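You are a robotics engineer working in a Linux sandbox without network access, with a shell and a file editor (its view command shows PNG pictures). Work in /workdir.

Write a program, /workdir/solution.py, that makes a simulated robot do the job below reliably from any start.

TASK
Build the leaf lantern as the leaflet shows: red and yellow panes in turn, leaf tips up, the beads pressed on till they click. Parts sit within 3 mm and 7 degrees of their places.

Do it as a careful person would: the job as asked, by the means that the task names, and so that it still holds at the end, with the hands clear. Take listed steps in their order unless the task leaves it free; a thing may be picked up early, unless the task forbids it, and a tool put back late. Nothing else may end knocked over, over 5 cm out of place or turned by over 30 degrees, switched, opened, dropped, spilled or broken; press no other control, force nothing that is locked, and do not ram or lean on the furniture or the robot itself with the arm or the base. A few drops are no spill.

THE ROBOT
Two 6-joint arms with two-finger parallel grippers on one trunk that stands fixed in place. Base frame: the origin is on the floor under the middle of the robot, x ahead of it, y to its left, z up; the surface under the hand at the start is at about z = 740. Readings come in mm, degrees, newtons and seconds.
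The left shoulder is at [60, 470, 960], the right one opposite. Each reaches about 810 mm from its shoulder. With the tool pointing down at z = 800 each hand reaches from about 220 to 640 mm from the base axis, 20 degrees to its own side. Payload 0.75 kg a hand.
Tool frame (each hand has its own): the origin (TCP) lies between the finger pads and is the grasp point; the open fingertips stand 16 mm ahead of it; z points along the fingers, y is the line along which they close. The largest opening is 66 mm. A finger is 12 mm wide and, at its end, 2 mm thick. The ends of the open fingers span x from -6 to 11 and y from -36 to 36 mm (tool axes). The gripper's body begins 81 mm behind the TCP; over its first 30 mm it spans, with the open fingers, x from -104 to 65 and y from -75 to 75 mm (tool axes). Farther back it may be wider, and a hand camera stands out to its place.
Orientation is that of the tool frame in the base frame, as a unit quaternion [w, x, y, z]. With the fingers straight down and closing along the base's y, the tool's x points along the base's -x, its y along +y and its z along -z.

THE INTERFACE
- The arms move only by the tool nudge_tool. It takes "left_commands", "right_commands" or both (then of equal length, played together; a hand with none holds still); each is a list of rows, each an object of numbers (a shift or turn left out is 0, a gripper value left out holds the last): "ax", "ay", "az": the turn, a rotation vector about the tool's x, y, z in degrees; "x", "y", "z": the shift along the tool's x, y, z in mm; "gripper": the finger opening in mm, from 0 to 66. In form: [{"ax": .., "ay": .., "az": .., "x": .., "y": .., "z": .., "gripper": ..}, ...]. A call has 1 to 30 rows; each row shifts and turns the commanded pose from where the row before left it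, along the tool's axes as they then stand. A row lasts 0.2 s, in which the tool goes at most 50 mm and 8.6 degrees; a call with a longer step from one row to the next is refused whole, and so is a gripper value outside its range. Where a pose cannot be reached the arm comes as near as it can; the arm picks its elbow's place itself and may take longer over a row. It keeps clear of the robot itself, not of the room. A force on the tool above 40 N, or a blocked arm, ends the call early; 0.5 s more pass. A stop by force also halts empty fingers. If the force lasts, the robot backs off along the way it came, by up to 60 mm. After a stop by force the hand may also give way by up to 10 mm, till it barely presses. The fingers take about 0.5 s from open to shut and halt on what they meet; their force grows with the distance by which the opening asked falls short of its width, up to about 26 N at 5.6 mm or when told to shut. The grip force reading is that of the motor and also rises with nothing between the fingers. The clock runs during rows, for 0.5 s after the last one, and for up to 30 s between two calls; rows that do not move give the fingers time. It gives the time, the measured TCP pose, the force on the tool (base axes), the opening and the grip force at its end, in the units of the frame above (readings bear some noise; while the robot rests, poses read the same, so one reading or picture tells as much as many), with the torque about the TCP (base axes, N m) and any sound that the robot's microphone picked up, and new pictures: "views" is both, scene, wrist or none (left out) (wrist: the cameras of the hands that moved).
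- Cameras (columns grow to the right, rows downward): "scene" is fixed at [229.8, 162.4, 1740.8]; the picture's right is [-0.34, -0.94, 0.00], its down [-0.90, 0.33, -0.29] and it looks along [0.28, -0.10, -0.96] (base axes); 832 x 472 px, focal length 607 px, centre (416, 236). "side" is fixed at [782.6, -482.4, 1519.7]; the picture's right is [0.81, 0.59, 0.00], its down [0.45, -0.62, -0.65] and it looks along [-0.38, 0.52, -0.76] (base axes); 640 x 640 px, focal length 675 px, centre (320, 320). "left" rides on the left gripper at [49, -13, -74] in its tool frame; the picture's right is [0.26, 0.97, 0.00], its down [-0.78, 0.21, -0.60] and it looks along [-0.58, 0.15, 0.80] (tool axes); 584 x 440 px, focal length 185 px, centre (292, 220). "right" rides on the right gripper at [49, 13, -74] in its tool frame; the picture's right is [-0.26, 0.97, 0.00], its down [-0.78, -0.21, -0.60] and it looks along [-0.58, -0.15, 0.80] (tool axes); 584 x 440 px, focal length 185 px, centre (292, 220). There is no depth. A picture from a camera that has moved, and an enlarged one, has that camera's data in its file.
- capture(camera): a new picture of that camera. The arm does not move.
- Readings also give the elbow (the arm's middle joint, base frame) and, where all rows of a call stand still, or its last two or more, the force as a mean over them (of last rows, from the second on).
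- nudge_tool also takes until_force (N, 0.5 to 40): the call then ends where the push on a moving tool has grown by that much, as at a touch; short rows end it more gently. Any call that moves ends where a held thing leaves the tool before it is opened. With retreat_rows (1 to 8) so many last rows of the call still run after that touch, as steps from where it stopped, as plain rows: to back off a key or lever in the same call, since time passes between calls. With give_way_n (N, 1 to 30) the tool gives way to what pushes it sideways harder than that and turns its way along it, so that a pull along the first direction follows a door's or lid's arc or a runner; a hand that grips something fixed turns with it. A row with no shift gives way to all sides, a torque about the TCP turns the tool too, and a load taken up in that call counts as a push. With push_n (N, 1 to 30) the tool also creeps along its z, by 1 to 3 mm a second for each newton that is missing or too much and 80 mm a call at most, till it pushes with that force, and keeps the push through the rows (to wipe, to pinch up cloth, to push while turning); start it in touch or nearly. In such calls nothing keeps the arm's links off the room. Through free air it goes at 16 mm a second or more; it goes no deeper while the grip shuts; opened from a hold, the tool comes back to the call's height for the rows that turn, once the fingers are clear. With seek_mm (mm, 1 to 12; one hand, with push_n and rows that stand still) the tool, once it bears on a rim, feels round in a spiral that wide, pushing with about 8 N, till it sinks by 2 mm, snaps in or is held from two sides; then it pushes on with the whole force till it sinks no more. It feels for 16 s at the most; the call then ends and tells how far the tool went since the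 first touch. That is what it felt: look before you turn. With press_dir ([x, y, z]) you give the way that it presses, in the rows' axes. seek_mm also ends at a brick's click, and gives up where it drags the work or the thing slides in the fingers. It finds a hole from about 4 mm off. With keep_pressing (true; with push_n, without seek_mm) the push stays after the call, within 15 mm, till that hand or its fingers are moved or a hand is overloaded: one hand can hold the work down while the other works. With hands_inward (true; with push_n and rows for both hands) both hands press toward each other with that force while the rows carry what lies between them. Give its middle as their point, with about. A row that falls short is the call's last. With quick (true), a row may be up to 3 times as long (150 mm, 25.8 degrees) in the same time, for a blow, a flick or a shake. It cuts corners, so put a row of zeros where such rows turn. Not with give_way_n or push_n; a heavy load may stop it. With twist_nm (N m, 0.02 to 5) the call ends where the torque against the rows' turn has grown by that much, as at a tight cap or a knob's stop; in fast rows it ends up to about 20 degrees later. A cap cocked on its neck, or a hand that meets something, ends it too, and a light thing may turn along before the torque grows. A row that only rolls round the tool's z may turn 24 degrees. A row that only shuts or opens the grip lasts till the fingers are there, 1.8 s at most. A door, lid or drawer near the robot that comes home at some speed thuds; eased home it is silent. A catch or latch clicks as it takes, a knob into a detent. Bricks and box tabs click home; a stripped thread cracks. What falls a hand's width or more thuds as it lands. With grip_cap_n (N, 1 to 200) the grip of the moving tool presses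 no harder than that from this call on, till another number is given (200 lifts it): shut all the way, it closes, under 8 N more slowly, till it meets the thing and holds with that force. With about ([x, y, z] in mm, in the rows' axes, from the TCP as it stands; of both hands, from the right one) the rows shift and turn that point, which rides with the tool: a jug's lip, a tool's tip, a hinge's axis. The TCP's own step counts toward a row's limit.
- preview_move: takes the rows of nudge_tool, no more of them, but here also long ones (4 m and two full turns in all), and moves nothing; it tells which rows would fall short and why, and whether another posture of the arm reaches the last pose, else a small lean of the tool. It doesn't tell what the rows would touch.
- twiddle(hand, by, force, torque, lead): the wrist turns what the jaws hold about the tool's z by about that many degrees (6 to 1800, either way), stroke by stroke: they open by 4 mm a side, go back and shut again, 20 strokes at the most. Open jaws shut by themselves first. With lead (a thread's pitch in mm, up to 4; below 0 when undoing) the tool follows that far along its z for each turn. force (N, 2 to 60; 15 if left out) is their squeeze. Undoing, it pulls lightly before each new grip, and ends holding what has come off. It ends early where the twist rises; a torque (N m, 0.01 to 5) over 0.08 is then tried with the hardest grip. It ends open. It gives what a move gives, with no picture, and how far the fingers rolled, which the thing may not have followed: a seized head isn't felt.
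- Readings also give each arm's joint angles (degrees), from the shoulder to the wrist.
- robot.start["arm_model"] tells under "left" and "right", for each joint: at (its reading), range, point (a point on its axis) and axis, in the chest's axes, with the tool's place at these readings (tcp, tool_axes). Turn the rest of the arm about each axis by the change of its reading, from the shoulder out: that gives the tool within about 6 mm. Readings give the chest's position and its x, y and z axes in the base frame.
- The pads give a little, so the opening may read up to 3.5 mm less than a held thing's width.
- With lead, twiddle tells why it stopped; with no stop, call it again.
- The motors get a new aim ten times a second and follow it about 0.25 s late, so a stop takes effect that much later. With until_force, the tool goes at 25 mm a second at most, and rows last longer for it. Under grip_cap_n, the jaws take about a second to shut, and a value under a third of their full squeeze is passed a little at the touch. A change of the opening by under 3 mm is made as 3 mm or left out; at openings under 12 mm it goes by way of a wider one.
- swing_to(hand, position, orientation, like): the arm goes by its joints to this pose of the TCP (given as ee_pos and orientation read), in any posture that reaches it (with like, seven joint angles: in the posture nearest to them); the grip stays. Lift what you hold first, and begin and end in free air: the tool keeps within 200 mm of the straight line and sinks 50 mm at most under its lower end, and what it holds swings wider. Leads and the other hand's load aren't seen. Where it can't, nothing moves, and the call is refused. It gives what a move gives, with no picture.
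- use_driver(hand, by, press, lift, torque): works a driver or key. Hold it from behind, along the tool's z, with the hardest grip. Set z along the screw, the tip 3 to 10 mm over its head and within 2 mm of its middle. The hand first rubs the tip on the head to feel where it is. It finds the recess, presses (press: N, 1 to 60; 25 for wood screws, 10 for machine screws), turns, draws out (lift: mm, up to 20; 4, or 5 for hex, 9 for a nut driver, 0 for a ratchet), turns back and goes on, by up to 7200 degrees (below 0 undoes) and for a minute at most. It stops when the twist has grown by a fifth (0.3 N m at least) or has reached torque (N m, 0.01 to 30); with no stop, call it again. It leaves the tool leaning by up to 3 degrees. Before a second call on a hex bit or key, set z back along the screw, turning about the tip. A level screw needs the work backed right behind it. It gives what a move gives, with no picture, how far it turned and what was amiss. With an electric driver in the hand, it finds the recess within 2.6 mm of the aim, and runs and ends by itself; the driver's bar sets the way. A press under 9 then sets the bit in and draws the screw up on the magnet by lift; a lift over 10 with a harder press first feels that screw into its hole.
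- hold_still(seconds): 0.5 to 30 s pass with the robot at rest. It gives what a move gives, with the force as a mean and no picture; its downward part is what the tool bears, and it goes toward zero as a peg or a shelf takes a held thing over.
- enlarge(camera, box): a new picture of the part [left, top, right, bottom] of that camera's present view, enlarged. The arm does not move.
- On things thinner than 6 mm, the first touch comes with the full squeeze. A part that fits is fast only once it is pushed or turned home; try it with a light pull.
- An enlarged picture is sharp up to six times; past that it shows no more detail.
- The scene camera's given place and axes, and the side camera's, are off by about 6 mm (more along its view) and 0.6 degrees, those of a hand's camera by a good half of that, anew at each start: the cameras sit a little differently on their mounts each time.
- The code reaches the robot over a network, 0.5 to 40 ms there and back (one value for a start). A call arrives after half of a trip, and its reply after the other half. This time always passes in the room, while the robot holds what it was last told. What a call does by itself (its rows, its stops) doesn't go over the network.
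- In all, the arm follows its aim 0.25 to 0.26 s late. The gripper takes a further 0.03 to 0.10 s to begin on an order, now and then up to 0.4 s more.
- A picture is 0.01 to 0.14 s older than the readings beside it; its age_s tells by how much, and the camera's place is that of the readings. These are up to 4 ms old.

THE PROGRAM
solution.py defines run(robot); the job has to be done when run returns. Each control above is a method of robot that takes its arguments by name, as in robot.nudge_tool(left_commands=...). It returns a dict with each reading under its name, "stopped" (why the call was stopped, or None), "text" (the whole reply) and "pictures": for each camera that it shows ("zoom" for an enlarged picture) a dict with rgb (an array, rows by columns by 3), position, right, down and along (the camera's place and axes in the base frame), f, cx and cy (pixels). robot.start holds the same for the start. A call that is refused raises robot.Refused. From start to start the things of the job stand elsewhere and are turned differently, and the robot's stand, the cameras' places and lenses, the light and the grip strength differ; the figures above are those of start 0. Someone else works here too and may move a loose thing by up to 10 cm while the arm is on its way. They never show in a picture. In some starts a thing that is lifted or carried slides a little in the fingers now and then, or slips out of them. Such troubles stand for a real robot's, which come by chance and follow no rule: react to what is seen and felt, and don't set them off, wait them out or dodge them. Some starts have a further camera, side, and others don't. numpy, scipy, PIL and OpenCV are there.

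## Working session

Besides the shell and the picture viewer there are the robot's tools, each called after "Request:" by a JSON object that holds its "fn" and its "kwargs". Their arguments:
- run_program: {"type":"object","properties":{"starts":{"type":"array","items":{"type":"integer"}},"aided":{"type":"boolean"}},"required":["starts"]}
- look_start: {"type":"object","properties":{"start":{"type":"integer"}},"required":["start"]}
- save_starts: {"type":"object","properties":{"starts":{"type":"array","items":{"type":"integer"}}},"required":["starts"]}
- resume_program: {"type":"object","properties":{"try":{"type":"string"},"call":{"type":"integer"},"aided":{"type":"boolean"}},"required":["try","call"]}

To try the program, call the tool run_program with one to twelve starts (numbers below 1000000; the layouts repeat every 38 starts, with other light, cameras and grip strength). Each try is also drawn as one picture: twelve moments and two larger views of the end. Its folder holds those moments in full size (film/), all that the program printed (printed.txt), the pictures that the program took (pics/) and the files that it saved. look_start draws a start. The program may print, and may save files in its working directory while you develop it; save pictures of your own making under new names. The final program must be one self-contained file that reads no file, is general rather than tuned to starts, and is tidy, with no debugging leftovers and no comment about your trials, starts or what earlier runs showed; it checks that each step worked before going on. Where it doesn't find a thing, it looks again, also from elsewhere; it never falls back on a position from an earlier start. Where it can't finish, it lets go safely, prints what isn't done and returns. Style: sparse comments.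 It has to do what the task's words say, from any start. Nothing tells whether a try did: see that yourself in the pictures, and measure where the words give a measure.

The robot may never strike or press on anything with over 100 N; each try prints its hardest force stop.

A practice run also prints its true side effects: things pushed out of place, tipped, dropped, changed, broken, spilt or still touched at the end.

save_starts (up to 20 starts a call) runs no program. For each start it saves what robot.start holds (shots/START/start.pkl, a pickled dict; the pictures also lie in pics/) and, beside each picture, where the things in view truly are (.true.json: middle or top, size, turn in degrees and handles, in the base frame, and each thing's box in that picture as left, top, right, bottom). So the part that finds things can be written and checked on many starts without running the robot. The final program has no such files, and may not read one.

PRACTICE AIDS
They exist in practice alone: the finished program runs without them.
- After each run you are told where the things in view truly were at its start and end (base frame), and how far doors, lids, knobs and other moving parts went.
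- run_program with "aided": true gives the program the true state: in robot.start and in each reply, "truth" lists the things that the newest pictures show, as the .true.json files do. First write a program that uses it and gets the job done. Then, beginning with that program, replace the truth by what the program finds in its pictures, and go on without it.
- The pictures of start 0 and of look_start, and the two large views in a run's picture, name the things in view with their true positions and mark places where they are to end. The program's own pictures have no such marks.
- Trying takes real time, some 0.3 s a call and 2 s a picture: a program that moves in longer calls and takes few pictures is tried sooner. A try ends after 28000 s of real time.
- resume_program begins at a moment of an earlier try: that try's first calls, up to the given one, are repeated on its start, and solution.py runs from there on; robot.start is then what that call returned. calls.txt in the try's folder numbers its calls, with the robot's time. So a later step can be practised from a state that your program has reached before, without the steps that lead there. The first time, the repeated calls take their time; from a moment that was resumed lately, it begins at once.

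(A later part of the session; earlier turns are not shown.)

Request:
{"fn": "run_program", "kwargs": {"starts": [152,153,154,155,156,157,158,159], "aided": true}}

```text
start 152: the program ran to its end; ended at 1464 s after 934 calls; force stops 0; side effects: lantern pane4 on the floor; picture: runs/035_start152/film.png
truly, at the start (base frame, mm): lantern base middle [532.0, 90.0, 763.0], turned -90.0 degrees; electric tea light middle [388.0, 157.0, 768.0], turned -38.0 degrees; grooved post middle [542.0, 370.0, 809.0], turned -90.0 degrees; grooved post middle [542.0, 315.0, 809.0], turned -90.0 degrees; grooved post middle [542.0, 260.0, 809.0], turned -90.0 degrees; grooved post middle [622.0, 370.0, 809.0], turned -90.0 degrees; grooved post middle [622.0, 315.0, 809.0], turned -90.0 degrees; grooved post middle [622.0, 260.0, 809.0], turned -90.0 degrees; red leaf pane middle [513.0, -55.0, 793.0], turned -90.0 degrees; yellow leaf pane middle [618.0, -55.0, 793.0], turned -90.0 degrees; red leaf pane middle [513.0, -140.0, 793.0], turned -90.0 degrees; yellow leaf pane middle [618.0, -140.0, 793.0], turned -90.0 degrees; red leaf pane middle [513.0, -225.0, 793.0], turned -90.0 degrees; yellow leaf pane middle [618.0, -225.0, 793.0], turned -90.0 degrees; lantern roof middle [394.0, 308.0, 764.0], turned 81.0 degrees; wooden bead middle [578.0, -216.0, 757.0], turned 69.0 degrees
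truly, at the end (base frame, mm): lantern base middle [531.0, 90.0, 763.0], turned -90.0 degrees; electric tea light middle [531.0, 89.0, 791.0], turned 22.0 degrees; grooved post middle [477.0, 121.0, 824.0], turned 151.0 degrees; grooved post middle [531.0, 152.0, 824.0], turned -150.0 degrees; grooved post middle [477.0, 59.0, 824.0], turned -30.0 degrees; grooved post middle [585.0, 59.0, 824.0], turned -149.0 degrees; grooved post middle [531.0, 28.0, 824.0], turned -90.0 degrees; grooved post middle [585.0, 121.0, 824.0], turned -89.0 degrees; red leaf pane middle [478.0, 90.0, 822.0], turned -89.0 degrees; yellow leaf pane middle [504.0, 44.0, 822.0], turned -30.0 degrees; red leaf pane middle [558.0, 43.0, 822.0], turned -150.0 degrees; yellow leaf pane middle [585.0, 90.0, 822.0], turned 90.0 degrees; red leaf pane middle [703.0, -1093.0, 1.0], turned 169.0 degrees; yellow leaf pane middle [503.0, 136.0, 822.0], turned -150.0 degrees; lantern roof middle [394.0, 308.0, 764.0], turned 81.0 degrees; wooden bead middle [577.0, -216.0, 757.0], turned 69.0 degrees
Stopped: a pane was not found.
Not fitted: 1 x pane, 1 x roof, 6 x bead.

start 153: the program ran to its end; ended at 1801 s after 1297 calls; force stops 0; side effects: none; picture: runs/035_start153/film.png
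truly, at the start (base frame, mm): lantern base middle [482.0, 90.0, 763.0], turned -90.0 degrees; electric tea light middle [317.0, 52.0, 768.0], turned -166.0 degrees; grooved post middle [492.0, 370.0, 809.0], turned -90.0 degrees; grooved post middle [492.0, 315.0, 809.0], turned -90.0 degrees; grooved post middle [492.0, 260.0, 809.0], turned -90.0 degrees; grooved post middle [572.0, 370.0, 809.0], turned -90.0 degrees; grooved post middle [572.0, 315.0, 809.0], turned -90.0 degrees; grooved post middle [572.0, 260.0, 809.0], turned -90.0 degrees; red leaf pane middle [463.0, -55.0, 793.0], turned -90.0 degrees; yellow leaf pane middle [568.0, -55.0, 793.0], turned -90.0 degrees; red leaf pane middle [463.0, -140.0, 793.0], turned -90.0 degrees; yellow leaf pane middle [568.0, -140.0, 793.0], turned -90.0 degrees; red leaf pane middle [463.0, -225.0, 793.0], turned -90.0 degrees; yellow leaf pane middle [568.0, -225.0, 793.0], turned -90.0 degrees; lantern roof middle [377.0, 310.0, 764.0], turned -90.0 degrees; wooden bead middle [329.0, -224.0, 757.0], turned 134.0 degrees
truly, at the end (base frame, mm): lantern base middle [482.0, 91.0, 763.0], turned -91.0 degrees; electric tea light middle [482.0, 91.0, 791.0], turned -150.0 degrees; grooved post middle [483.0, 153.0, 824.0], turned -151.0 degrees; grooved post middle [481.0, 29.0, 824.0], turned -91.0 degrees; grooved post middle [535.0, 59.0, 824.0], turned -151.0 degrees; grooved post middle [428.0, 61.0, 824.0], turned -151.0 degrees; grooved post middle [428.0, 123.0, 824.0], turned -91.0 degrees; grooved post middle [536.0, 122.0, 824.0], turned -91.0 degrees; red leaf pane middle [509.0, 138.0, 822.0], turned -30.0 degrees; yellow leaf pane middle [456.0, 138.0, 822.0], turned -150.0 degrees; red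 leaf pane middle [428.0, 92.0, 822.0], turned -91.0 degrees; yellow leaf pane middle [454.0, 46.0, 822.0], turned -30.0 degrees; red leaf pane middle [508.0, 44.0, 822.0], turned -151.0 degrees; yellow leaf pane middle [536.0, 91.0, 822.0], turned -91.0 degrees; lantern roof middle [482.0, 92.0, 884.0], turned 29.0 degrees; wooden bead middle [483.0, 153.0, 882.0], turned -138.0 degrees
The lantern is built.

start 154: the program ran to its end; ended at 961 s after 734 calls; force stops 0; side effects: none; picture: runs/035_start154/film.png
truly, at the start (base frame, mm): lantern base middle [482.0, 140.0, 763.0], turned -90.0 degrees; electric tea light middle [350.0, 74.0, 768.0], turned -34.0 degrees; grooved post middle [492.0, 420.0, 809.0], turned -90.0 degrees; grooved post middle [492.0, 365.0, 809.0], turned -90.0 degrees; grooved post middle [492.0, 310.0, 809.0], turned -90.0 degrees; grooved post middle [572.0, 420.0, 809.0], turned -90.0 degrees; grooved post middle [572.0, 365.0, 809.0], turned -90.0 degrees; grooved post middle [572.0, 310.0, 809.0], turned -90.0 degrees; red leaf pane middle [463.0, -5.0, 793.0], turned -90.0 degrees; yellow leaf pane middle [568.0, -5.0, 793.0], turned -90.0 degrees; red leaf pane middle [463.0, -90.0, 793.0], turned -90.0 degrees; yellow leaf pane middle [568.0, -90.0, 793.0], turned -90.0 degrees; red leaf pane middle [463.0, -175.0, 793.0], turned -90.0 degrees; yellow leaf pane middle [568.0, -175.0, 793.0], turned -90.0 degrees; lantern roof middle [377.0, 360.0, 764.0], turned -90.0 degrees; wooden bead middle [495.0, -73.0, 757.0], turned -22.0 degrees
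truly, at the end (base frame, mm): lantern base middle [482.0, 140.0, 763.0], turned -90.0 degrees; electric tea light middle [483.0, 140.0, 791.0], turned -4.0 degrees; grooved post middle [536.0, 171.0, 824.0], turned -90.0 degrees; grooved post middle [482.0, 202.0, 824.0], turned -150.0 degrees; grooved post middle [482.0, 78.0, 824.0], turned -90.0 degrees; grooved post middle [536.0, 109.0, 824.0], turned -150.0 degrees; grooved post middle [428.0, 170.0, 824.0], turned 30.0 degrees; grooved post middle [429.0, 109.0, 824.0], turned -150.0 degrees; red leaf pane middle [536.0, 140.0, 822.0], turned -90.0 degrees; yellow leaf pane middle [601.0, 63.0, 750.0], turned -5.0 degrees; red leaf pane middle [456.0, 187.0, 822.0], turned 30.0 degrees; yellow leaf pane middle [509.0, 186.0, 822.0], turned -30.0 degrees; red leaf pane middle [455.0, 93.0, 822.0], turned -30.0 degrees; yellow leaf pane middle [509.0, 93.0, 822.0], turned -151.0 degrees; lantern roof middle [377.0, 360.0, 764.0], turned -90.0 degrees; wooden bead middle [495.0, -73.0, 757.0], turned -22.0 degrees
Stopped: the hands have no way to fit a pane.
Not fitted: 1 x pane, 1 x roof, 6 x bead.

start 155: the program ran to its end; ended at 219 s after 91 calls; force stops 0; side effects: none; picture: runs/035_start155/film.png
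truly, at the start (base frame, mm): lantern base middle [482.0, -10.0, 763.0], turned -90.0 degrees; electric tea light middle [344.0, -68.0, 768.0], turned 165.0 degrees; grooved post middle [492.0, 270.0, 809.0], turned -90.0 degrees; grooved post middle [492.0, 215.0, 809.0], turned -90.0 degrees; grooved post middle [492.0, 160.0, 809.0], turned -90.0 degrees; grooved post middle [572.0, 270.0, 809.0], turned -90.0 degrees; grooved post middle [572.0, 215.0, 809.0], turned -90.0 degrees; grooved post middle [572.0, 160.0, 809.0], turned -90.0 degrees; red leaf pane middle [463.0, -155.0, 793.0], turned -90.0 degrees; yellow leaf pane middle [568.0, -155.0, 793.0], turned -90.0 degrees; red leaf pane middle [463.0, -240.0, 793.0], turned -90.0 degrees; yellow leaf pane middle [568.0, -240.0, 793.0], turned -90.0 degrees; red leaf pane middle [463.0, -325.0, 793.0], turned -90.0 degrees; yellow leaf pane middle [568.0, -325.0, 793.0], turned -90.0 degrees; lantern roof middle [368.0, 236.0, 764.0], turned -25.0 degrees; wooden bead middle [300.0, -259.0, 757.0], turned 163.0 degrees
truly, at the end (base frame, mm): lantern base middle [482.0, -10.0, 763.0], turned -90.0 degrees; electric tea light middle [413.0, -29.0, 797.0], turned 157.0 degrees; grooved post middle [492.0, 270.0, 809.0], turned -90.0 degrees; grooved post middle [492.0, 215.0, 809.0], turned -90.0 degrees; grooved post middle [492.0, 160.0, 809.0], turned -90.0 degrees; grooved post middle [572.0, 270.0, 809.0], turned -90.0 degrees; grooved post middle [572.0, 215.0, 809.0], turned -90.0 degrees; grooved post middle [572.0, 160.0, 809.0], turned -90.0 degrees; red leaf pane middle [463.0, -155.0, 793.0], turned -90.0 degrees; yellow leaf pane middle [568.0, -155.0, 793.0], turned -90.0 degrees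; red leaf pane middle [463.0, -240.0, 793.0], turned -90.0 degrees; yellow leaf pane middle [568.0, -240.0, 793.0], turned -90.0 degrees; red leaf pane middle [463.0, -325.0, 793.0], turned -90.0 degrees; yellow leaf pane middle [568.0, -325.0, 793.0], turned -90.0 degrees; lantern roof middle [368.0, 236.0, 764.0], turned -25.0 degrees; wooden bead middle [300.0, -259.0, 757.0], turned 163.0 degrees
Stopped: the hands have no way to fit a tea light.
Not fitted: 1 x tea light, 6 x post, 6 x pane, 1 x roof, 6 x bead.

start 156: the program ran to its end; ended at 556 s after 502 calls; force stops 0; side effects: lantern post2 is still touched; picture: runs/035_start156/film.png
truly, at the start (base frame, mm): lantern base middle [482.0, 90.0, 763.0], turned -90.0 degrees; electric tea light middle [312.0, 194.0, 768.0], turned -86.0 degrees; grooved post middle [492.0, 370.0, 809.0], turned -90.0 degrees; grooved post middle [492.0, 315.0, 809.0], turned -90.0 degrees; grooved post middle [492.0, 260.0, 809.0], turned -90.0 degrees; grooved post middle [572.0, 370.0, 809.0], turned -90.0 degrees; grooved post middle [572.0, 315.0, 809.0], turned -90.0 degrees; grooved post middle [572.0, 260.0, 809.0], turned -90.0 degrees; red leaf pane middle [463.0, -55.0, 793.0], turned -90.0 degrees; yellow leaf pane middle [568.0, -55.0, 793.0], turned -90.0 degrees; red leaf pane middle [463.0, -140.0, 793.0], turned -90.0 degrees; yellow leaf pane middle [568.0, -140.0, 793.0], turned -90.0 degrees; red leaf pane middle [463.0, -225.0, 793.0], turned -90.0 degrees; yellow leaf pane middle [568.0, -225.0, 793.0], turned -90.0 degrees; lantern roof middle [377.0, 310.0, 764.0], turned -90.0 degrees; wooden bead middle [358.0, -69.0, 757.0], turned 126.0 degrees
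truly, at the end (base frame, mm): lantern base middle [480.0, 90.0, 763.0], turned -91.0 degrees; electric tea light middle [480.0, 90.0, 791.0], turned -87.0 degrees; grooved post middle [481.0, 152.0, 824.0], turned -151.0 degrees; grooved post middle [492.0, 222.0, 775.0], turned -89.0 degrees; grooved post middle [432.0, 123.0, 843.0], turned 147.0 degrees; grooved post middle [533.0, 59.0, 824.0], turned -151.0 degrees; grooved post middle [534.0, 121.0, 824.0], turned -91.0 degrees; grooved post middle [479.0, 29.0, 824.0], turned -90.0 degrees; red leaf pane middle [464.0, -55.0, 793.0], turned -90.0 degrees; yellow leaf pane middle [569.0, -55.0, 793.0], turned -90.0 degrees; red leaf pane middle [464.0, -140.0, 793.0], turned -90.0 degrees; yellow leaf pane middle [569.0, -140.0, 793.0], turned -90.0 degrees; red leaf pane middle [465.0, -225.0, 793.0], turned -90.0 degrees; yellow leaf pane middle [569.0, -225.0, 793.0], turned -90.0 degrees; lantern roof middle [377.0, 310.0, 764.0], turned -90.0 degrees; wooden bead middle [358.0, -69.0, 757.0], turned 126.0 degrees
Stopped: there is no free place for the post.
While clearing the hands, there is no free place for the post.
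While clearing the hands, there is no free place for the post.
Not fitted: 2 x post, 6 x pane, 1 x roof, 6 x bead.

start 157: the program ran to its end; ended at 1797 s after 1087 calls; force stops 0; side effects: lantern pane5 on the floor; picture: runs/035_start157/film.png
truly, at the start (base frame, mm): lantern base middle [482.0, -10.0, 763.0], turned -90.0 degrees; electric tea light middle [315.0, -27.0, 768.0], turned -148.0 degrees; grooved post middle [492.0, 270.0, 809.0], turned -90.0 degrees; grooved post middle [492.0, 215.0, 809.0], turned -90.0 degrees; grooved post middle [492.0, 160.0, 809.0], turned -90.0 degrees; grooved post middle [572.0, 270.0, 809.0], turned -90.0 degrees; grooved post middle [572.0, 215.0, 809.0], turned -90.0 degrees; grooved post middle [572.0, 160.0, 809.0], turned -90.0 degrees; red leaf pane middle [463.0, -155.0, 793.0], turned -90.0 degrees; yellow leaf pane middle [568.0, -155.0, 793.0], turned -90.0 degrees; red leaf pane middle [463.0, -240.0, 793.0], turned -90.0 degrees; yellow leaf pane middle [568.0, -240.0, 793.0], turned -90.0 degrees; red leaf pane middle [463.0, -325.0, 793.0], turned -90.0 degrees; yellow leaf pane middle [568.0, -325.0, 793.0], turned -90.0 degrees; lantern roof middle [377.0, 210.0, 764.0], turned -90.0 degrees; wooden bead middle [311.0, -324.0, 757.0], turned -146.0 degrees
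truly, at the end (base frame, mm): lantern base middle [482.0, -10.0, 763.0], turned -89.0 degrees; electric tea light middle [483.0, -10.0, 791.0], turned -169.0 degrees; grooved post middle [481.0, 52.0, 824.0], turned -148.0 degrees; grooved post middle [428.0, 20.0, 824.0], turned 31.0 degrees; grooved post middle [537.0, -40.0, 824.0], turned 91.0 degrees; grooved post middle [429.0, -42.0, 824.0], turned -149.0 degrees; grooved post middle [535.0, 22.0, 824.0], turned -89.0 degrees; grooved post middle [483.0, -72.0, 824.0], turned -88.0 degrees; red leaf pane middle [456.0, -57.0, 822.0], turned 151.0 degrees; yellow leaf pane middle [507.0, 37.0, 822.0], turned -29.0 degrees; red leaf pane middle [454.0, 36.0, 822.0], turned 32.0 degrees; yellow leaf pane middle [510.0, -56.0, 822.0], turned -149.0 degrees; red leaf pane middle [536.0, -9.0, 822.0], turned -89.0 degrees; yellow leaf pane middle [826.0, -963.0, 1.0], turned -15.0 degrees; lantern roof middle [377.0, 210.0, 764.0], turned -90.0 degrees; wooden bead middle [311.0, -324.0, 757.0], turned -146.0 degrees
Stopped: a pane was not found.
Not fitted: 1 x pane, 1 x roof, 6 x bead.

start 158: the program ran to its end; ended at 1704 s after 1292 calls; force stops 0; side effects: none; picture: runs/035_start158/film.png
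truly, at the start (base frame, mm): lantern base middle [482.0, 140.0, 763.0], turned -90.0 degrees; electric tea light middle [341.0, 106.0, 768.0], turned 147.0 degrees; grooved post middle [492.0, 420.0, 809.0], turned -90.0 degrees; grooved post middle [492.0, 365.0, 809.0], turned -90.0 degrees; grooved post middle [492.0, 310.0, 809.0], turned -90.0 degrees; grooved post middle [572.0, 420.0, 809.0], turned -90.0 degrees; grooved post middle [572.0, 365.0, 809.0], turned -90.0 degrees; grooved post middle [572.0, 310.0, 809.0], turned -90.0 degrees; red leaf pane middle [463.0, -5.0, 793.0], turned -90.0 degrees; yellow leaf pane middle [568.0, -5.0, 793.0], turned -90.0 degrees; red leaf pane middle [463.0, -90.0, 793.0], turned -90.0 degrees; yellow leaf pane middle [568.0, -90.0, 793.0], turned -90.0 degrees; red leaf pane middle [463.0, -175.0, 793.0], turned -90.0 degrees; yellow leaf pane middle [568.0, -175.0, 793.0], turned -90.0 degrees; lantern roof middle [334.0, 361.0, 764.0], turned -69.0 degrees; wooden bead middle [378.0, -163.0, 757.0], turned 67.0 degrees
truly, at the end (base frame, mm): lantern base middle [481.0, 140.0, 763.0], turned -90.0 degrees; electric tea light middle [481.0, 140.0, 791.0], turned 162.0 degrees; grooved post middle [428.0, 172.0, 824.0], turned 30.0 degrees; grooved post middle [427.0, 109.0, 824.0], turned 90.0 degrees; grooved post middle [481.0, 78.0, 824.0], turned -90.0 degrees; grooved post middle [535.0, 109.0, 824.0], turned -150.0 degrees; grooved post middle [535.0, 171.0, 824.0], turned -90.0 degrees; grooved post middle [481.0, 202.0, 824.0], turned -150.0 degrees; red leaf pane middle [454.0, 187.0, 822.0], turned -150.0 degrees; yellow leaf pane middle [428.0, 140.0, 822.0], turned -90.0 degrees; red leaf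 pane middle [535.0, 140.0, 822.0], turned -90.0 degrees; yellow leaf pane middle [509.0, 187.0, 822.0], turned 150.0 degrees; red leaf pane middle [455.0, 94.0, 822.0], turned -30.0 degrees; yellow leaf pane middle [508.0, 94.0, 822.0], turned -150.0 degrees; lantern roof middle [481.0, 140.0, 883.0], turned -90.0 degrees; wooden bead middle [428.0, 172.0, 882.0], turned -145.0 degrees
The lantern is built.

start 159: the program ran to its end; ended at 1580 s after 925 calls; force stops 0; side effects: lantern pane5 on the floor; picture: runs/035_start159/film.png
truly, at the start (base frame, mm): lantern base middle [482.0, 90.0, 763.0], turned -90.0 degrees; electric tea light middle [341.0, 177.0, 768.0], turned -138.0 degrees; grooved post middle [492.0, 370.0, 809.0], turned -90.0 degrees; grooved post middle [492.0, 315.0, 809.0], turned -90.0 degrees; grooved post middle [492.0, 260.0, 809.0], turned -90.0 degrees; grooved post middle [572.0, 370.0, 809.0], turned -90.0 degrees; grooved post middle [572.0, 315.0, 809.0], turned -90.0 degrees; grooved post middle [572.0, 260.0, 809.0], turned -90.0 degrees; red leaf pane middle [463.0, -55.0, 793.0], turned -90.0 degrees; yellow leaf pane middle [568.0, -55.0, 793.0], turned -90.0 degrees; red leaf pane middle [463.0, -140.0, 793.0], turned -90.0 degrees; yellow leaf pane middle [568.0, -140.0, 793.0], turned -90.0 degrees; red leaf pane middle [463.0, -225.0, 793.0], turned -90.0 degrees; yellow leaf pane middle [568.0, -225.0, 793.0], turned -90.0 degrees; lantern roof middle [330.0, 343.0, 764.0], turned -89.0 degrees; wooden bead middle [323.0, -315.0, 748.0], turned 18.0 degrees
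truly, at the end (base frame, mm): lantern base middle [481.0, 91.0, 763.0], turned -90.0 degrees; electric tea light middle [481.0, 91.0, 791.0], turned -138.0 degrees; grooved post middle [482.0, 153.0, 824.0], turned -150.0 degrees; grooved post middle [428.0, 121.0, 824.0], turned 29.0 degrees; grooved post middle [428.0, 60.0, 824.0], turned -30.0 degrees; grooved post middle [535.0, 60.0, 824.0], turned -151.0 degrees; grooved post middle [535.0, 122.0, 824.0], turned -90.0 degrees; grooved post middle [481.0, 29.0, 824.0], turned -90.0 degrees; red leaf pane middle [535.0, 91.0, 822.0], turned -90.0 degrees; yellow leaf pane middle [508.0, 137.0, 822.0], turned -30.0 degrees; red leaf pane middle [455.0, 44.0, 822.0], turned -30.0 degrees; yellow leaf pane middle [509.0, 44.0, 822.0], turned -150.0 degrees; red leaf pane middle [455.0, 137.0, 822.0], turned -150.0 degrees; yellow leaf pane middle [685.0, -431.0, 1.0], turned 77.0 degrees; lantern roof middle [330.0, 343.0, 764.0], turned -89.0 degrees; wooden bead middle [323.0, -315.0, 748.0], turned 18.0 degrees
Stopped: a pane was not found.
Not fitted: 1 x pane, 1 x roof, 6 x bead.
```

```bash
cd /workdir; for s in 152 153 154 155; do echo == $s; grep -E 'WILL|TROUBLE|Stopped|search|fallen|examine|thud|roll' runs/035_start$s/log.txt | cut -c1-150 | awk '!/examine/ || c++<0 || /examine/' | head -60; done
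```

```text
== 152
WILL DROP post 3
  TROUBLE the post slipped out of the fingers
   fallen [528. 419.   7.] 0.35 [486.25 442.03   7.8 ] 91 0.64 0.43
  search post []
  examine [485.9  442.07   8.2 ] 90 0.67 0.59
  examine [485.83 442.04   8.17] 90 0.73 0.57
WILL DROP post 3
  TROUBLE the left arm was stopped
  roll 7 1.1
  roll 7 0.1
  roll 11 0.1
  roll 11 0.1
WILL DROP pane 5
  !! None heard: thud, thud
  TROUBLE the pane slipped out of the fingers
   fallen [ 688. -171.  167.] 0.05 [ 713.89 -161.75  169.46] 102 0.28 0.0
   fallen [723. -56.  17.] 0.05 [ 646.73 -101.6    87.38] 117 0.21 0.05
  search pane ['pane']
   fallen [698. -56.  37.] 0.08 [640.83 -79.27  73.18] 58 0.1 0.04
  search pane ['pane']
   fallen [698. -56.  37.] 0.07 [683.97 -68.25  66.7 ] 62 0.06 0.02
  search pane ['pane']
   fallen [698. -56.  37.] 0.09 [677.81 -59.92  51.37] 127 0.1 0.1
  search pane ['pane']
   fallen [698. -56.  37.] 0.08 [677.81 -59.92  51.37] 127 0.1 0.1
   fallen [543. 524.  82.] 0.06 [559.   552.75  57.74] 32 0.07 0.05
   fallen [523. 459. 142.] 0.05 [533.67 512.35  99.8 ] 53 0.09 -0.0
  search pane ['pane']
WILL DROP pane 3
  TROUBLE the pane slipped out of the fingers
   fallen [493.  49.  57.] 0.38 [494.68  54.7   66.02] 40 0.21 0.13
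   fallen [508.  29.  42.] 0.29 [509.02  35.11  40.29] 107 0.35 0.05
   fallen [463.  14.  27.] 0.22 [461.78  19.16  34.29] 54 0.33 0.16
   fallen [478.  74.  77.] 0.17 [496.02  54.18  65.  ] 40 0.28 0.11
   fallen [463.  44.  67.] 0.14 [498.01  51.05  49.51] 137 0.24 0.23
   fallen [513.  64.  37.] 0.11 [491.07  49.74  57.57] 147 0.16 0.25
   fallen [468. -11.   2.] 0.1 [462.86  13.39  26.36] 125 0.35 0.12
   fallen [518.   4.  22.] 0.08 [501.79  33.88  45.94] 153 0.24 0.23
   fallen [438.  29.  92.] 0.08 [485.97  52.99  56.12] 129 0.2 0.13
   fallen [413.  19. 107.] 0.06 [456.3   38.71  66.13] 61 0.11 0.05
  search pane ['pane']
   fallen [483.  54.  57.] 0.43 [472.71  25.3   42.23] 126 0.3 0.36
   fallen [463.   4.  17.] 0.33 [467.62  -0.06  12.41] 149 0.17 0.31
   fallen [503.  34.  52.] 0.31 [499.66  41.55  58.81] 36 0.23 0.29
   fallen [478.  29.  32.] 0.21 [480.33  26.29  36.86] 55 0.7 0.51
   fallen [708. -51.  42.] 0.1 [702.35 -56.61  37.08] 39 0.1 0.16
   fallen [718. -16.  -8.] 0.07 [707.98 -35.44  15.8 ] 45 0.09 0.13
  search pane ['pane']
   fallen [703. -56.  37.] 0.09 [708.03 -35.89  16.02] 45 0.07 0.16
   fallen [723. -21.  12.] 0.07 [704.39 -33.96  17.15] 48 0.05 0.18
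  search pane ['pane']
   fallen [703. -51.  32.] 0.13 [701.71 -52.81  39.86] 70 0.1 0.17
  search pane ['pane']
   fallen [703. -51.  32.] 0.11 [701.71 -52.81  39.86] 70 0.1 0.17
   fallen [478. 524.  87.] 0.1 [474.73 519.08  82.29] 109 0.13 0.03
  search pane ['pane']
  examine [480.36  26.08  36.87] 55 0.72 0.69
  examine [480.28  26.01  36.82] 55 0.7 0.79
  search pane ['pane']
  search pane ['pane']
== 153
WILL DROP tea light 4
  TROUBLE the tea light slipped out of the fingers
  search tea light []
WILL DROP post 6
  !! None heard: thud
  TROUBLE the post slipped out of the fingers
   fallen [402. 299.  52.] 0.26 [403.77 291.66  54.34] 28 0.19 0.28
   fallen [387. 279.  17.] 0.24 [411.37 272.97  35.07] 140 0.3 0.14
   fallen [372. 309.  37.] 0.2 [362.63 308.67  28.7 ] 122 0.19 0.29
   fallen [397. 494.  17.] 0.2 [404.78 482.71  29.79] 116 0.39 0.01
   fallen [422. 489.  22.] 0.19 [405.75 502.52  17.88] 111 0.45 0.16
   fallen [352. 284.  17.] 0.18 [365.73 313.13   9.13] 86 0.21 0.13
   fallen [412. 464.  37.] 0.18 [408.59 490.24  25.29] 112 0.43 0.19
   fallen [387. 354.  12.] 0.18 [364.54 318.48   8.72] 87 0.18 0.21
   fallen [387. 519.   2.] 0.17 [395.83 507.6   14.08] 118 0.43 0.18
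   fallen [412. 514.   7.] 0.17 [407.62 495.13  22.77] 111 0.42 0.06
  search post ['post']
   fallen [ 237. -161.   12.] 0.3 [ 236.27 -153.56   28.23] 9 0.38 0.31
   fallen [ 432. -216.   27.] 0.27 [ 406.24 -212.66   59.07] 40 0.26 0.27
   fallen [402. 299.  52.] 0.26 [403.77 291.66  54.34] 28 0.19 0.28
   fallen [677.  74.  12.] 0.26 [684.03  65.14   2.18] 40 0.25 0.13
   fallen [387. 279.  17.] 0.23 [390.73 287.6   22.63] 27 0.13 0.23
   fallen [397. 494.  17.] 0.2 [404.78 482.71  29.79] 116 0.39 0.01
   fallen [372. 309.  37.] 0.2 [367.87 310.46  31.87] 62 0.17 0.22
   fallen [422. 489.  22.] 0.19 [405.75 502.52  17.88] 111 0.45 0.16
   fallen [ 367. -131.  107.] 0.19 [ 394.47 -131.51   75.68] 142 0.27 0.1
   fallen [412. 464.  37.] 0.18 [408.59 490.24  25.29] 112 0.43 0.19
  search post ['post']
   fallen [562. 474.   2.] 0.56 [561.15 448.19  10.14] 101 0.71 0.58
  search post []
  examine [560.84 448.35  10.88] 101 0.61 0.53
  examine [560.98 448.04  10.86] 101 0.66 0.55
WILL DROP post 4
  TROUBLE the post slipped out of the fingers
   fallen [552. 319.  32.] 0.53 [542.29 314.03  67.01] 21 0.51 0.63
  search post []
  examine [546.51 319.27  63.02] 16 0.73 0.48
  examine [546.5  319.26  63.08] 16 0.74 0.57
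  roll 44 0.0
  roll -60 0.0
  roll -60 0.0
  roll -60 0.0
  roll -9 1.8
  roll -11 2.1
  roll -1 4.0
  roll 2 4.5
  roll 2 4.2
  roll 1 5.0
  roll 1 4.7
  roll 0 5.0
WILL DROP pane 3
  TROUBLE the pane slipped out of the fingers
  search pane []
WILL DROP pane 6
  TROUBLE the pane slipped out of the fingers
   fallen [582. -11.  -8.] 0.32 [573.75  -9.13   1.77] 90 0.41 0.26
   fallen [597.   9.   2.] 0.25 [595.84   8.24   1.8 ] 89 0.77 0.4
  search pane []
  examine [595.9    8.26   1.71] 90 0.8 0.49
  examine [595.95   8.31   1.75] 90 0.82 0.7
== 154
WILL DROP post 5
  TROUBLE the post slipped out of the fingers
   fallen [602. 172.   2.] 0.47 [592.58 207.74  10.6 ] 90 0.68 0.66
  search post []
  examine [593.3  207.33   8.36] 90 0.81 0.53
  examine [593.4  207.17   8.25] 90 0.72 0.57
WILL DROP post 5
  TROUBLE the post slipped out of the fingers
   fallen [522. 277.  12.] 0.47 [510.61 254.24  22.44] 71 0.72 0.48
  search post []
  examine [510.3  254.03  23.45] 70 0.66 0.5
  examine [510.26 254.    23.48] 70 0.71 0.59
  roll 7 4.7
  roll 16 1.2
  roll 22 0.9
  roll 21 0.9
  roll -8 0.2
  roll -5 0.3
  roll -1 5.0
  roll -2 4.0
  roll -2 4.1
  roll -2 4.1
WILL DROP pane 6
  TROUBLE the pane slipped out of the fingers
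   fallen [472.  17.  12.] 0.37 [472.72  16.54  12.56] 98 0.8 0.68
  search pane []
  examine [472.61  16.35  12.32] 99 0.73 0.69
  examine [472.61  16.35  12.36] 99 0.75 0.72
WILL DROP pane 3
  TROUBLE the pane slipped out of the fingers
   fallen [587.  42.   2.] 0.35 [589.27  73.46   1.72] 90 0.76 0.59
  search pane []
  examine [589.38  73.28   1.97] 89 0.88 0.28
  examine [589.41  73.32   1.82] 90 0.84 0.56
Stopped: the hands have no way to fit a pane.
== 155
WILL DROP tea light 6
  TROUBLE the tea light slipped out of the fingers
  search tea light []
Stopped: the hands have no way to fit a tea light.
```

```bash
cd /workdir; for s in 153 156 157 158 159; do echo == $s; grep -E 'WILL|TROUBLE|Stopped|search|examine|thud|stray' runs/035_start$s/log.txt | cut -c1-120 | awk '/WILL DROP bead/{b=1} !(b&&/examine/)' | uniq | awk -v s=$s 's!=153 || n++>24' | head -50; done
```

```text
== 153
  TROUBLE the roof slipped out of the fingers
  search roof []
  examine [352.29 -60.68   7.9 ] 0 0.66 0.49
WILL DROP bead 2
  TROUBLE the bead slipped out of the fingers
  search bead []
WILL DROP bead 4
  TROUBLE the bead slipped out of the fingers
  search bead []
  TROUBLE the bead slipped out of the fingers
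  search bead []
== 156
WILL DROP post 3
  TROUBLE the post slipped out of the fingers
  search post []
  examine [355.87 161.06   8.03] 90 0.84 0.57
  examine [355.9  161.07   7.94] 90 0.8 0.63
WILL DROP post 2
  TROUBLE the post slipped out of the fingers
  search post []
  examine [479.87 232.57  25.72] 85 0.65 0.6
  examine [479.84 232.13  25.79] 85 0.72 0.66
  TROUBLE the post does not go in
Stopped: there is no free place for the post.
== 157
WILL DROP tea light 6
  TROUBLE the tea light slipped out of the fingers
  search tea light []
  examine [445.87   4.57  49.55] 0 0.97 0.38
  examine [445.92   4.53  49.61] 0 0.98 0.39
WILL DROP post 3
  TROUBLE the post slipped out of the fingers
  search post []
  examine [553.93 342.44  12.58] 102 0.53 0.52
  examine [554.09 342.4   12.47] 102 0.59 0.59
WILL DROP post 2
  TROUBLE the post slipped out of the fingers
  search post []
  examine [478.03 124.53  26.53] 84 0.71 0.57
  examine [478.54 125.47  26.93] 84 0.71 0.67
WILL DROP pane 6
  !! None heard: thud, thud
  TROUBLE the pane slipped out of the fingers
  search pane ['pane']
WILL DROP pane 5
  TROUBLE the pane slipped out of the fingers
  search pane ['pane']
  examine [ 489.66 -226.92   11.85] 76 0.7 0.57
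  examine [ 489.66 -226.97   11.92] 76 0.68 0.55
  search pane ['pane']
Stopped: a pane was not found.
== 158
WILL DROP post 3
  TROUBLE the post slipped out of the fingers
  search post []
  examine [432.24 398.63  16.39] 99 0.68 0.53
  examine [432.52 398.69  16.19] 98 0.68 0.64
WILL DROP post 2
  TROUBLE the post slipped out of the fingers
  search post []
  examine [485.94 302.67  22.06] 90 0.76 0.69
  examine [485.9  302.62  22.06] 90 0.76 0.71
WILL DROP pane 4
  TROUBLE the pane slipped out of the fingers
  search pane []
  examine [465.94  24.09  13.31] 105 0.79 0.69
  examine [465.96  24.09  13.36] 105 0.79 0.65
WILL DROP pane 2
  TROUBLE the pane slipped out of the fingers
  search pane []
  examine [488.87 -67.52   9.51] 79 0.74 0.52
  examine [488.73 -67.5    9.57] 80 0.72 0.56
  examine [324.3 -54.7   7.9] 0 0.64 0.5
WILL DROP bead 5
  TROUBLE the bead slipped out of the fingers
  search bead []
  TROUBLE no straight way for the right arm
WILL DROP bead 3
  TROUBLE the bead slipped out of the fingers
  search bead []
== 159
WILL DROP post 5
  TROUBLE the post slipped out of the fingers
  search post []
  TROUBLE the post is not where it was
  search post []
  examine [382.06 176.03  69.35] 45 0.31 0.13
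  examine [390.5  172.15  59.35] 135 0.29 0.07
  TROUBLE the post is not where it was
  search post []
  examine [416.12 188.51  24.77] 68 0.58 0.53
  examine [416.47 187.79  24.84] 69 0.66 0.64
WILL DROP post 4
  TROUBLE the post slipped out of the fingers
  search post []
  examine [460.33 195.77  52.29] 32 0.74 0.45
  examine [460.38 195.77  52.31] 32 0.74 0.5
WILL DROP pane 4
  !! None heard: thud, thud
  TROUBLE the pane slipped out of the fingers
  search pane ['pane']
WILL DROP pane 4
  TROUBLE the pane slipped out of the fingers
  search pane ['pane']
Stopped: a pane was not found.
```

View /workdir/runs/035_start156/film.png

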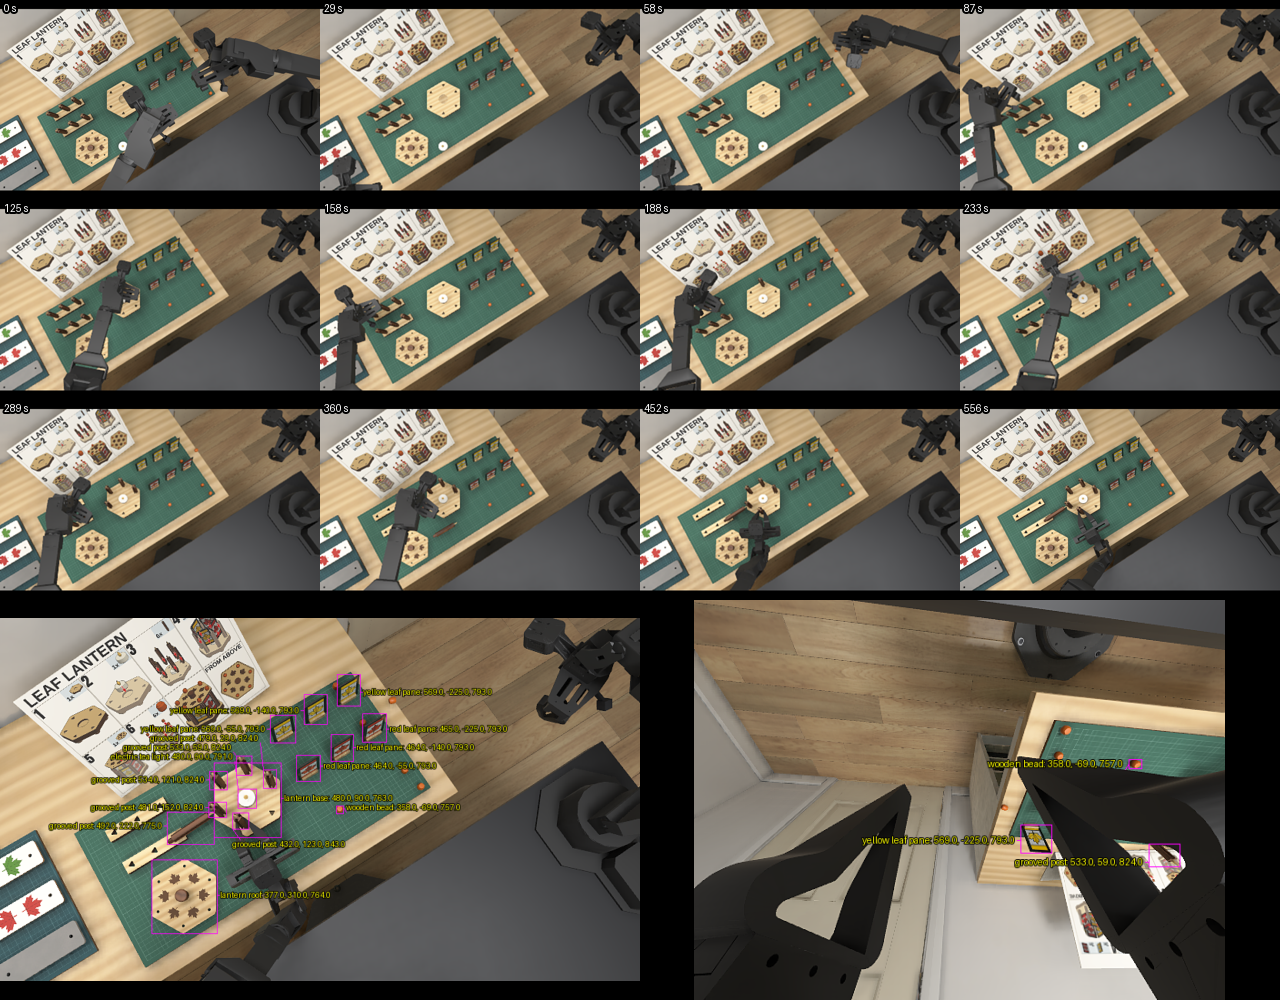

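```bash
cd /workdir; for s in 152 157 159; do echo == $s; grep -B12 -A4 'thud, thud' runs/035_start$s/log.txt | grep -v -E '^    #|draw|   T ' | cut -c1-220; done
```

```text
== 152
  grip right 1.9 0.64 [-0.59 -0.52 -0.36  0.25 -0.03  0.05]
  hold pane [ 0.05  0.61  0.01 -0.16  0.76  0.16] 0.56 0.57 266 2
WILL DROP pane 5
pane 4 from [ 500.1  -216.22   19.99] 4.2 [('fit', 'r', ((0, -14, 74), 90, 42, (2, 8)), 1)]
  !! None heard: thud, thud
  !! (dropped on purpose) 
  TROUBLE the pane slipped out of the fingers
checkpoint 419 trouble cpu 171 {'swi': (5, 0.67), 'nud': (271, 2.2), 'cap': (81, 0.75), 'enl': (62, 0.7)}
== 157
  locate pane [ 0.04 -0.05  0.02 -0.36 -0.17  0.05] 0.53 316 True
  locate pane [-0.02  0.03  0.05  0.1   0.   -0.05] 0.57 321 True
  grip right 1.7 0.43 [ 0.37  0.03  0.07 -0.05  0.    0.09]
  hold pane [ 1.09  0.2  -0.34 -0.02  0.01 -0.15] 0.59 0.6 246 2
WILL DROP pane 6
pane 4 from [ 555.07 -315.42   21.78] 1.6 [('fit', 'r', ((0, 0, 76), 90, 15, (2, 8)), 1)]
  !! None heard: thud, thud
  !! (dropped on purpose) 
  TROUBLE the pane slipped out of the fingers
checkpoint 782 trouble cpu 209 {'swi': (6, 0.62), 'nud': (481, 2.09), 'cap': (170, 0.66), 'enl': (125, 0.61)}
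== 159
  locate pane [ 0.1   0.1   0.12  0.16 -0.02 -0.18] 0.53 340 True
  grip right 2.1 0.45 [-0.53  0.31  0.02 -0.02 -0.11  0.02]
  hold pane [ 0.01 -0.03 -0.41 -0.23 -0.5  -0.35] 0.58 0.58 259 2
WILL DROP pane 4
pane 4 from [ 556.14 -215.5    21.78] 3.2 [('fit', 'r', ((0, 0, 76), 90, 42, (2, 8)), 1)]
  !! None heard: thud, thud
  !! (dropped on purpose) 
  TROUBLE the pane slipped out of the fingers
checkpoint 448 trouble cpu 127 {'swi': (5, 0.66), 'nud': (267, 2.57), 'cap': (102, 0.73), 'enl': (74, 0.73)}
```

```bash
cd /workdir; awk '/examine \[479.84/{f=1} f' runs/035_start156/log.txt | grep -v -E 'draw|   T ' | cut -c1-200 | head -90
```

```text
  examine [479.84 232.13  25.79] 85 0.72 0.66
    #62
post 2 from [356.75 219.56   8.03] 6.5 [('take', 'l', ((0, 0, 57), 0, 60, (2, 12.535898384862247)), 0), ('fit', 'l', ((0, 0, 57), 0, 60, (2, 12.535898384862247)), 0)]
  locate post [-0.01 -0.13  0.62  0.6  -0.1   0.06] 0.88 232 True
    #63
  locate post [-0.09 -0.12  0.34  0.32 -0.09  0.06] 0.87 228 True
    #64
  grip left 17.0 0.93 [ 0.25 -1.08  0.13  0.57  0.07  0.02]
  hold post [-0.44  0.14 -2.21  0.26 -0.03 -0.45] 0.77 0.78 158 2
  roll -7 1.9
    #65
post 2 from [356.98 219.36  29.02] 3.8 [('fit', 'l', ((0, 0, 57), 0, 60, (2, 12.535898384862247)), 1)]
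  lantern [-0.27 -0.09  0.03 -0.   -0.    0.02] 0.9 263 True
    #66
  hold post [-0.1   0.06  0.21  0.15  0.29  0.1 ] 0.84 0.84 111 2
  roll -1 3.8
    #67
  lantern [-0.25  0.05  0.02 -0.   -0.    0.03] 0.9 230 True
    #68
  hold post [-0.03  0.02  0.01  0.12 -0.18  0.12] 0.83 0.83 111 2
  roll 0 3.8
    #69
  hover [-0.4  -0.4  14.87 -0.25 -0.36 -0.3 ] 1.25
  probe [ 4.14 -2.98 11.35 -0.73 -1.1  -0.31] [-3.1  3.4  7.3]
  lantern [-0.01 -0.05 -0.02 -0.   -0.    0.06] 0.89 225 True
    #70
  hold post [ 0.63 -0.12  0.05 -0.07  2.53  1.18] 0.87 0.87 90 2
  roll -3 3.8
    #71
  seen [ 2.49 -0.9  10.35  1.44  0.53 -0.89]
  lantern [-0.14  0.12  0.   -0.01 -0.    0.1 ] 0.89 257 True
    #72
  hold post [-0.45 -0.13 -0.54  0.32  1.41 -0.27] 0.78 0.8 106 2
  roll -3 3.6
    #73
  hover [ 0.22 -0.37 16.01  0.3  -0.09  0.18] 0.96
  probe [ 2.35 -2.15 13.09 -0.51 -0.91 -0.  ] [-1.5  2.5 10.3]
  lantern [ 0.16 -0.07 -0.   -0.   -0.   -0.13] 0.89 240 True
    #74
  hold post [0.02 0.15 0.33 0.27 1.18 0.07] 0.83 0.83 99 2
  roll -3 3.8
    #75
  seen [ 2.19 -1.91 12.5  -0.01  0.12 -0.15]
  lantern [ 0.1  -0.03 -0.    0.    0.   -0.02] 0.87 264 True
    #76
  hold post [-0.28  0.09 -0.15  0.34  0.82 -0.1 ] 0.8 0.81 109 2
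  roll -3 3.7
    #77
  hover [-0.54  0.24 15.3   0.02  0.65 -0.32] 1.03
  probe [ 2.56 -1.44 10.04 -0.49 -0.73  0.18] [-2.1  3.9  7.6]
  lantern [-0.19  0.   -0.06 -0.   -0.    0.  ] 0.86 235 True
    #78
  hold post [ 0.35 -0.14  0.28  0.11  1.13  0.91] 0.82 0.83 88 2
  roll -6 3.7
    #79
  seen [ 2.45 -0.73  9.22  0.7  -0.15 -0.29]
  lantern [-1.31  0.57 -0.08 -0.   -0.01 -0.78] 0.85 276 True
    #80
  hold post [-0.35  0.13 -0.35  0.29  1.42 -0.34] 0.75 0.77 106 2
  roll -5 3.8
    #81
  hover [ 0.36 -0.92 15.99  0.06 -0.13  0.1 ] 0.83
  probe [ 4.36 -2.83 11.63 -0.75 -1.19 -0.05] [-2.5  2.6  8.2]
  lantern [-0.08  0.01 -0.07 -0.   -0.   -0.03] 0.9 256 True
    #82
  hold post [ 0.01  0.41  0.5  -0.11 -1.58  1.09] 0.68 0.74 82 2
  roll -24 3.2
    #83
  seen [  7.46  -3.06  11.35   0.07  -3.18 -24.84]
  lantern [ 0.25  0.01 -0.1  -0.    0.    0.11] 0.84 278 True
    #84
  hold post [-1.9  -0.15 -1.22  0.55  6.51 -1.45] 0.88 0.88 88 2
  roll -1 3.0
    #85
  hover [ 0.69  0.18 14.74 -0.36  0.12 -0.14] 1.13
  probe [ 3.78 -1.37 13.21 -0.21 -1.   -0.07] [-3.4  5.4 10.8]
  lantern [ 0.08  0.01 -0.27  0.   -0.   -0.04] 0.84 307 True
    #86
  hold post [-0.13 -0.06  0.    0.23  1.62  0.69] 0.87 0.87 95 2
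  roll -2 2.4
    #87
  seen [ 2.91 -1.31 12.8   0.49  0.57 -0.52]
  lantern [ 0.14 -0.05 -0.14  0.   -0.01 -0.06] 0.8 325 True
    #88
  hold post [-0.1   0.19 -0.19  0.32  0.61 -0.08] 0.73 0.73 94 2
  roll -3 2.3
    #89
  hover [-1.29  0.03 14.21 -0.33 -0.21  0.09] 0.79
  probe [ 1.82 -1.6  13.3  -0.16 -1.39  0.19] [-4.5  5.8 11.8]
  lantern [-0.2   0.06 -0.23 -0.   -0.    0.07] 0.85 317 True
```

```bash
cd /workdir; cat t37.py; python3 t37.py runs/035_start156 64 65 67 69 71 75
```

```text
from lib import *
import glob
ims=[]
for n in sys.argv[2:]:
    f=glob.glob('runs/%s/show/%03d_*.pkl'%(sys.argv[1],int(n)))[0]
    V,TH,BL=loadshow(f)
    for v in V[1:] if len(V)>1 else V:
        im=overlay(v,TH,BL); s=330/im.shape[0]; im=cv2.resize(im,None,fx=s,fy=s); im=im[:,:440]
        ims.append(np.pad(im,((0,0),(0,440-im.shape[1]),(0,0))))
while len(ims)%4: ims.append(ims[0]*0)
Image.fromarray(np.vstack([np.hstack(ims[i:i+4]) for i in range(0,len(ims),4)])).save('pics/m.png')Traceback (most recent call last):
  File "/workdir/t37.py", line 5, in <module>
    f=glob.glob('runs/%s/show/%03d_*.pkl'%(sys.argv[1],int(n)))[0]
      ~~~~~~~~~~~~~~~~~~~~~~~~~~~~~~~~~~~~~~~~~~~~~~~~~~~~~~~~~^^^
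IndexError: list index out of range
```

View /workdir/pics/m.png

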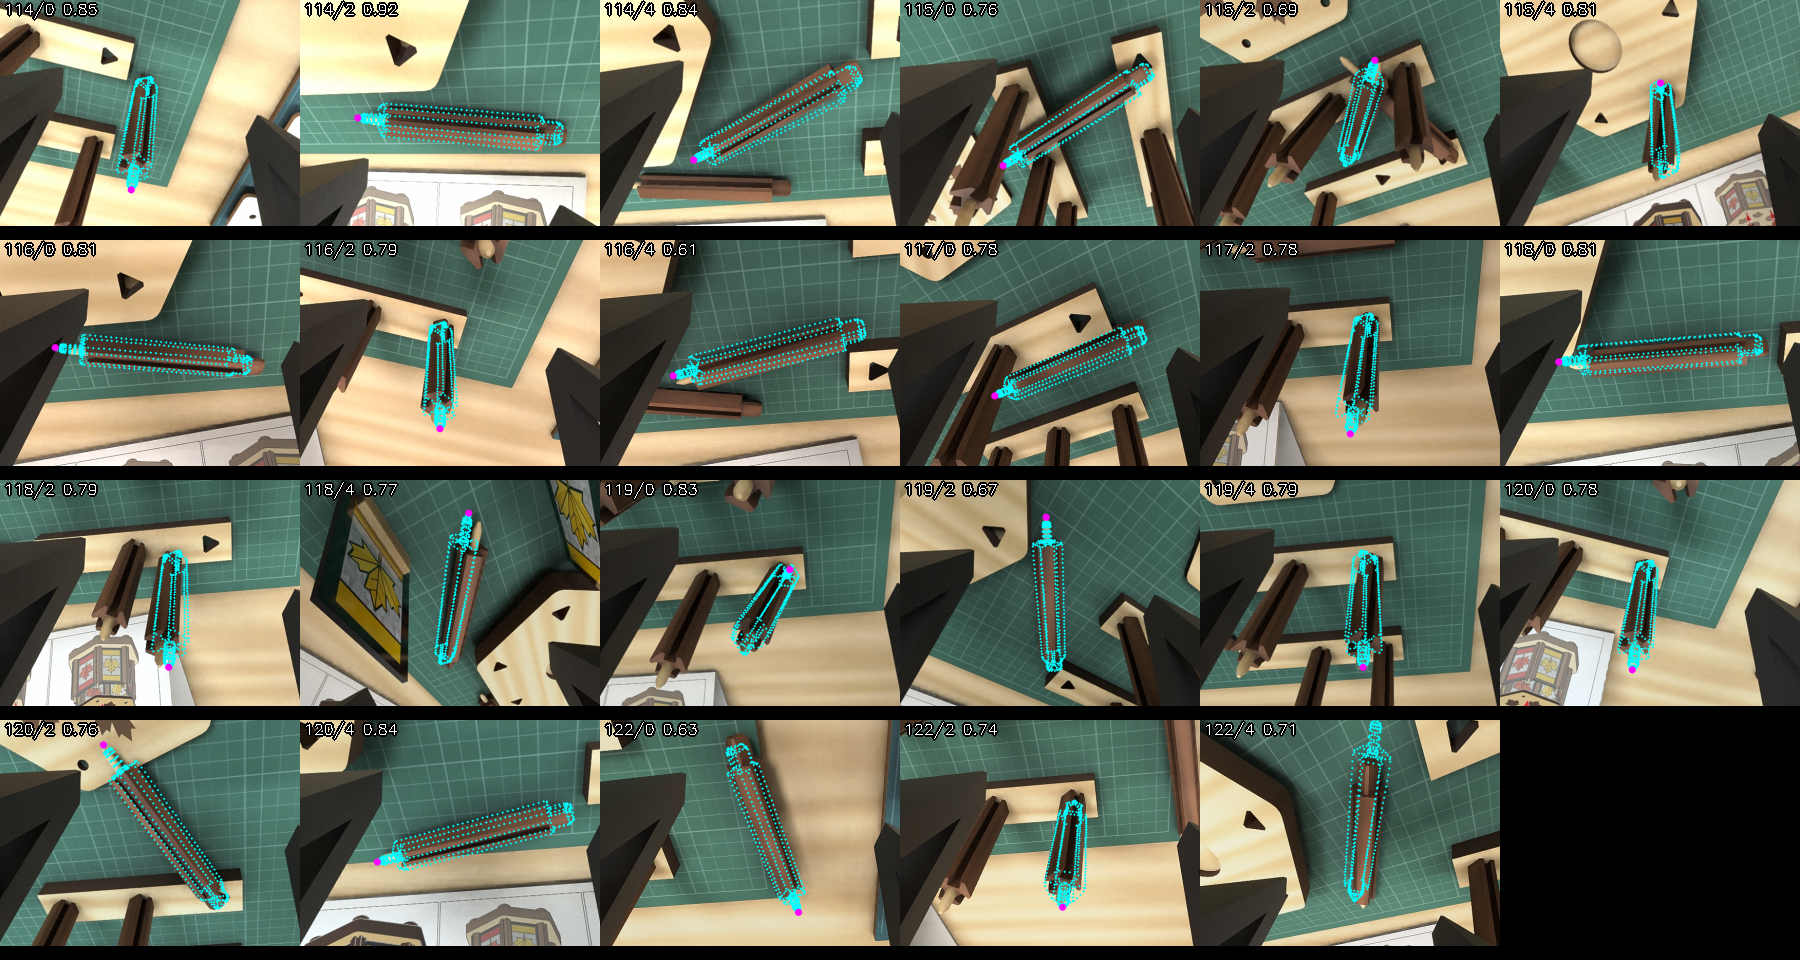

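```bash
cd /workdir; python3 t37.py 035_start156 64 65 67 69 71 75 83 85
```

```text
(no output)
```

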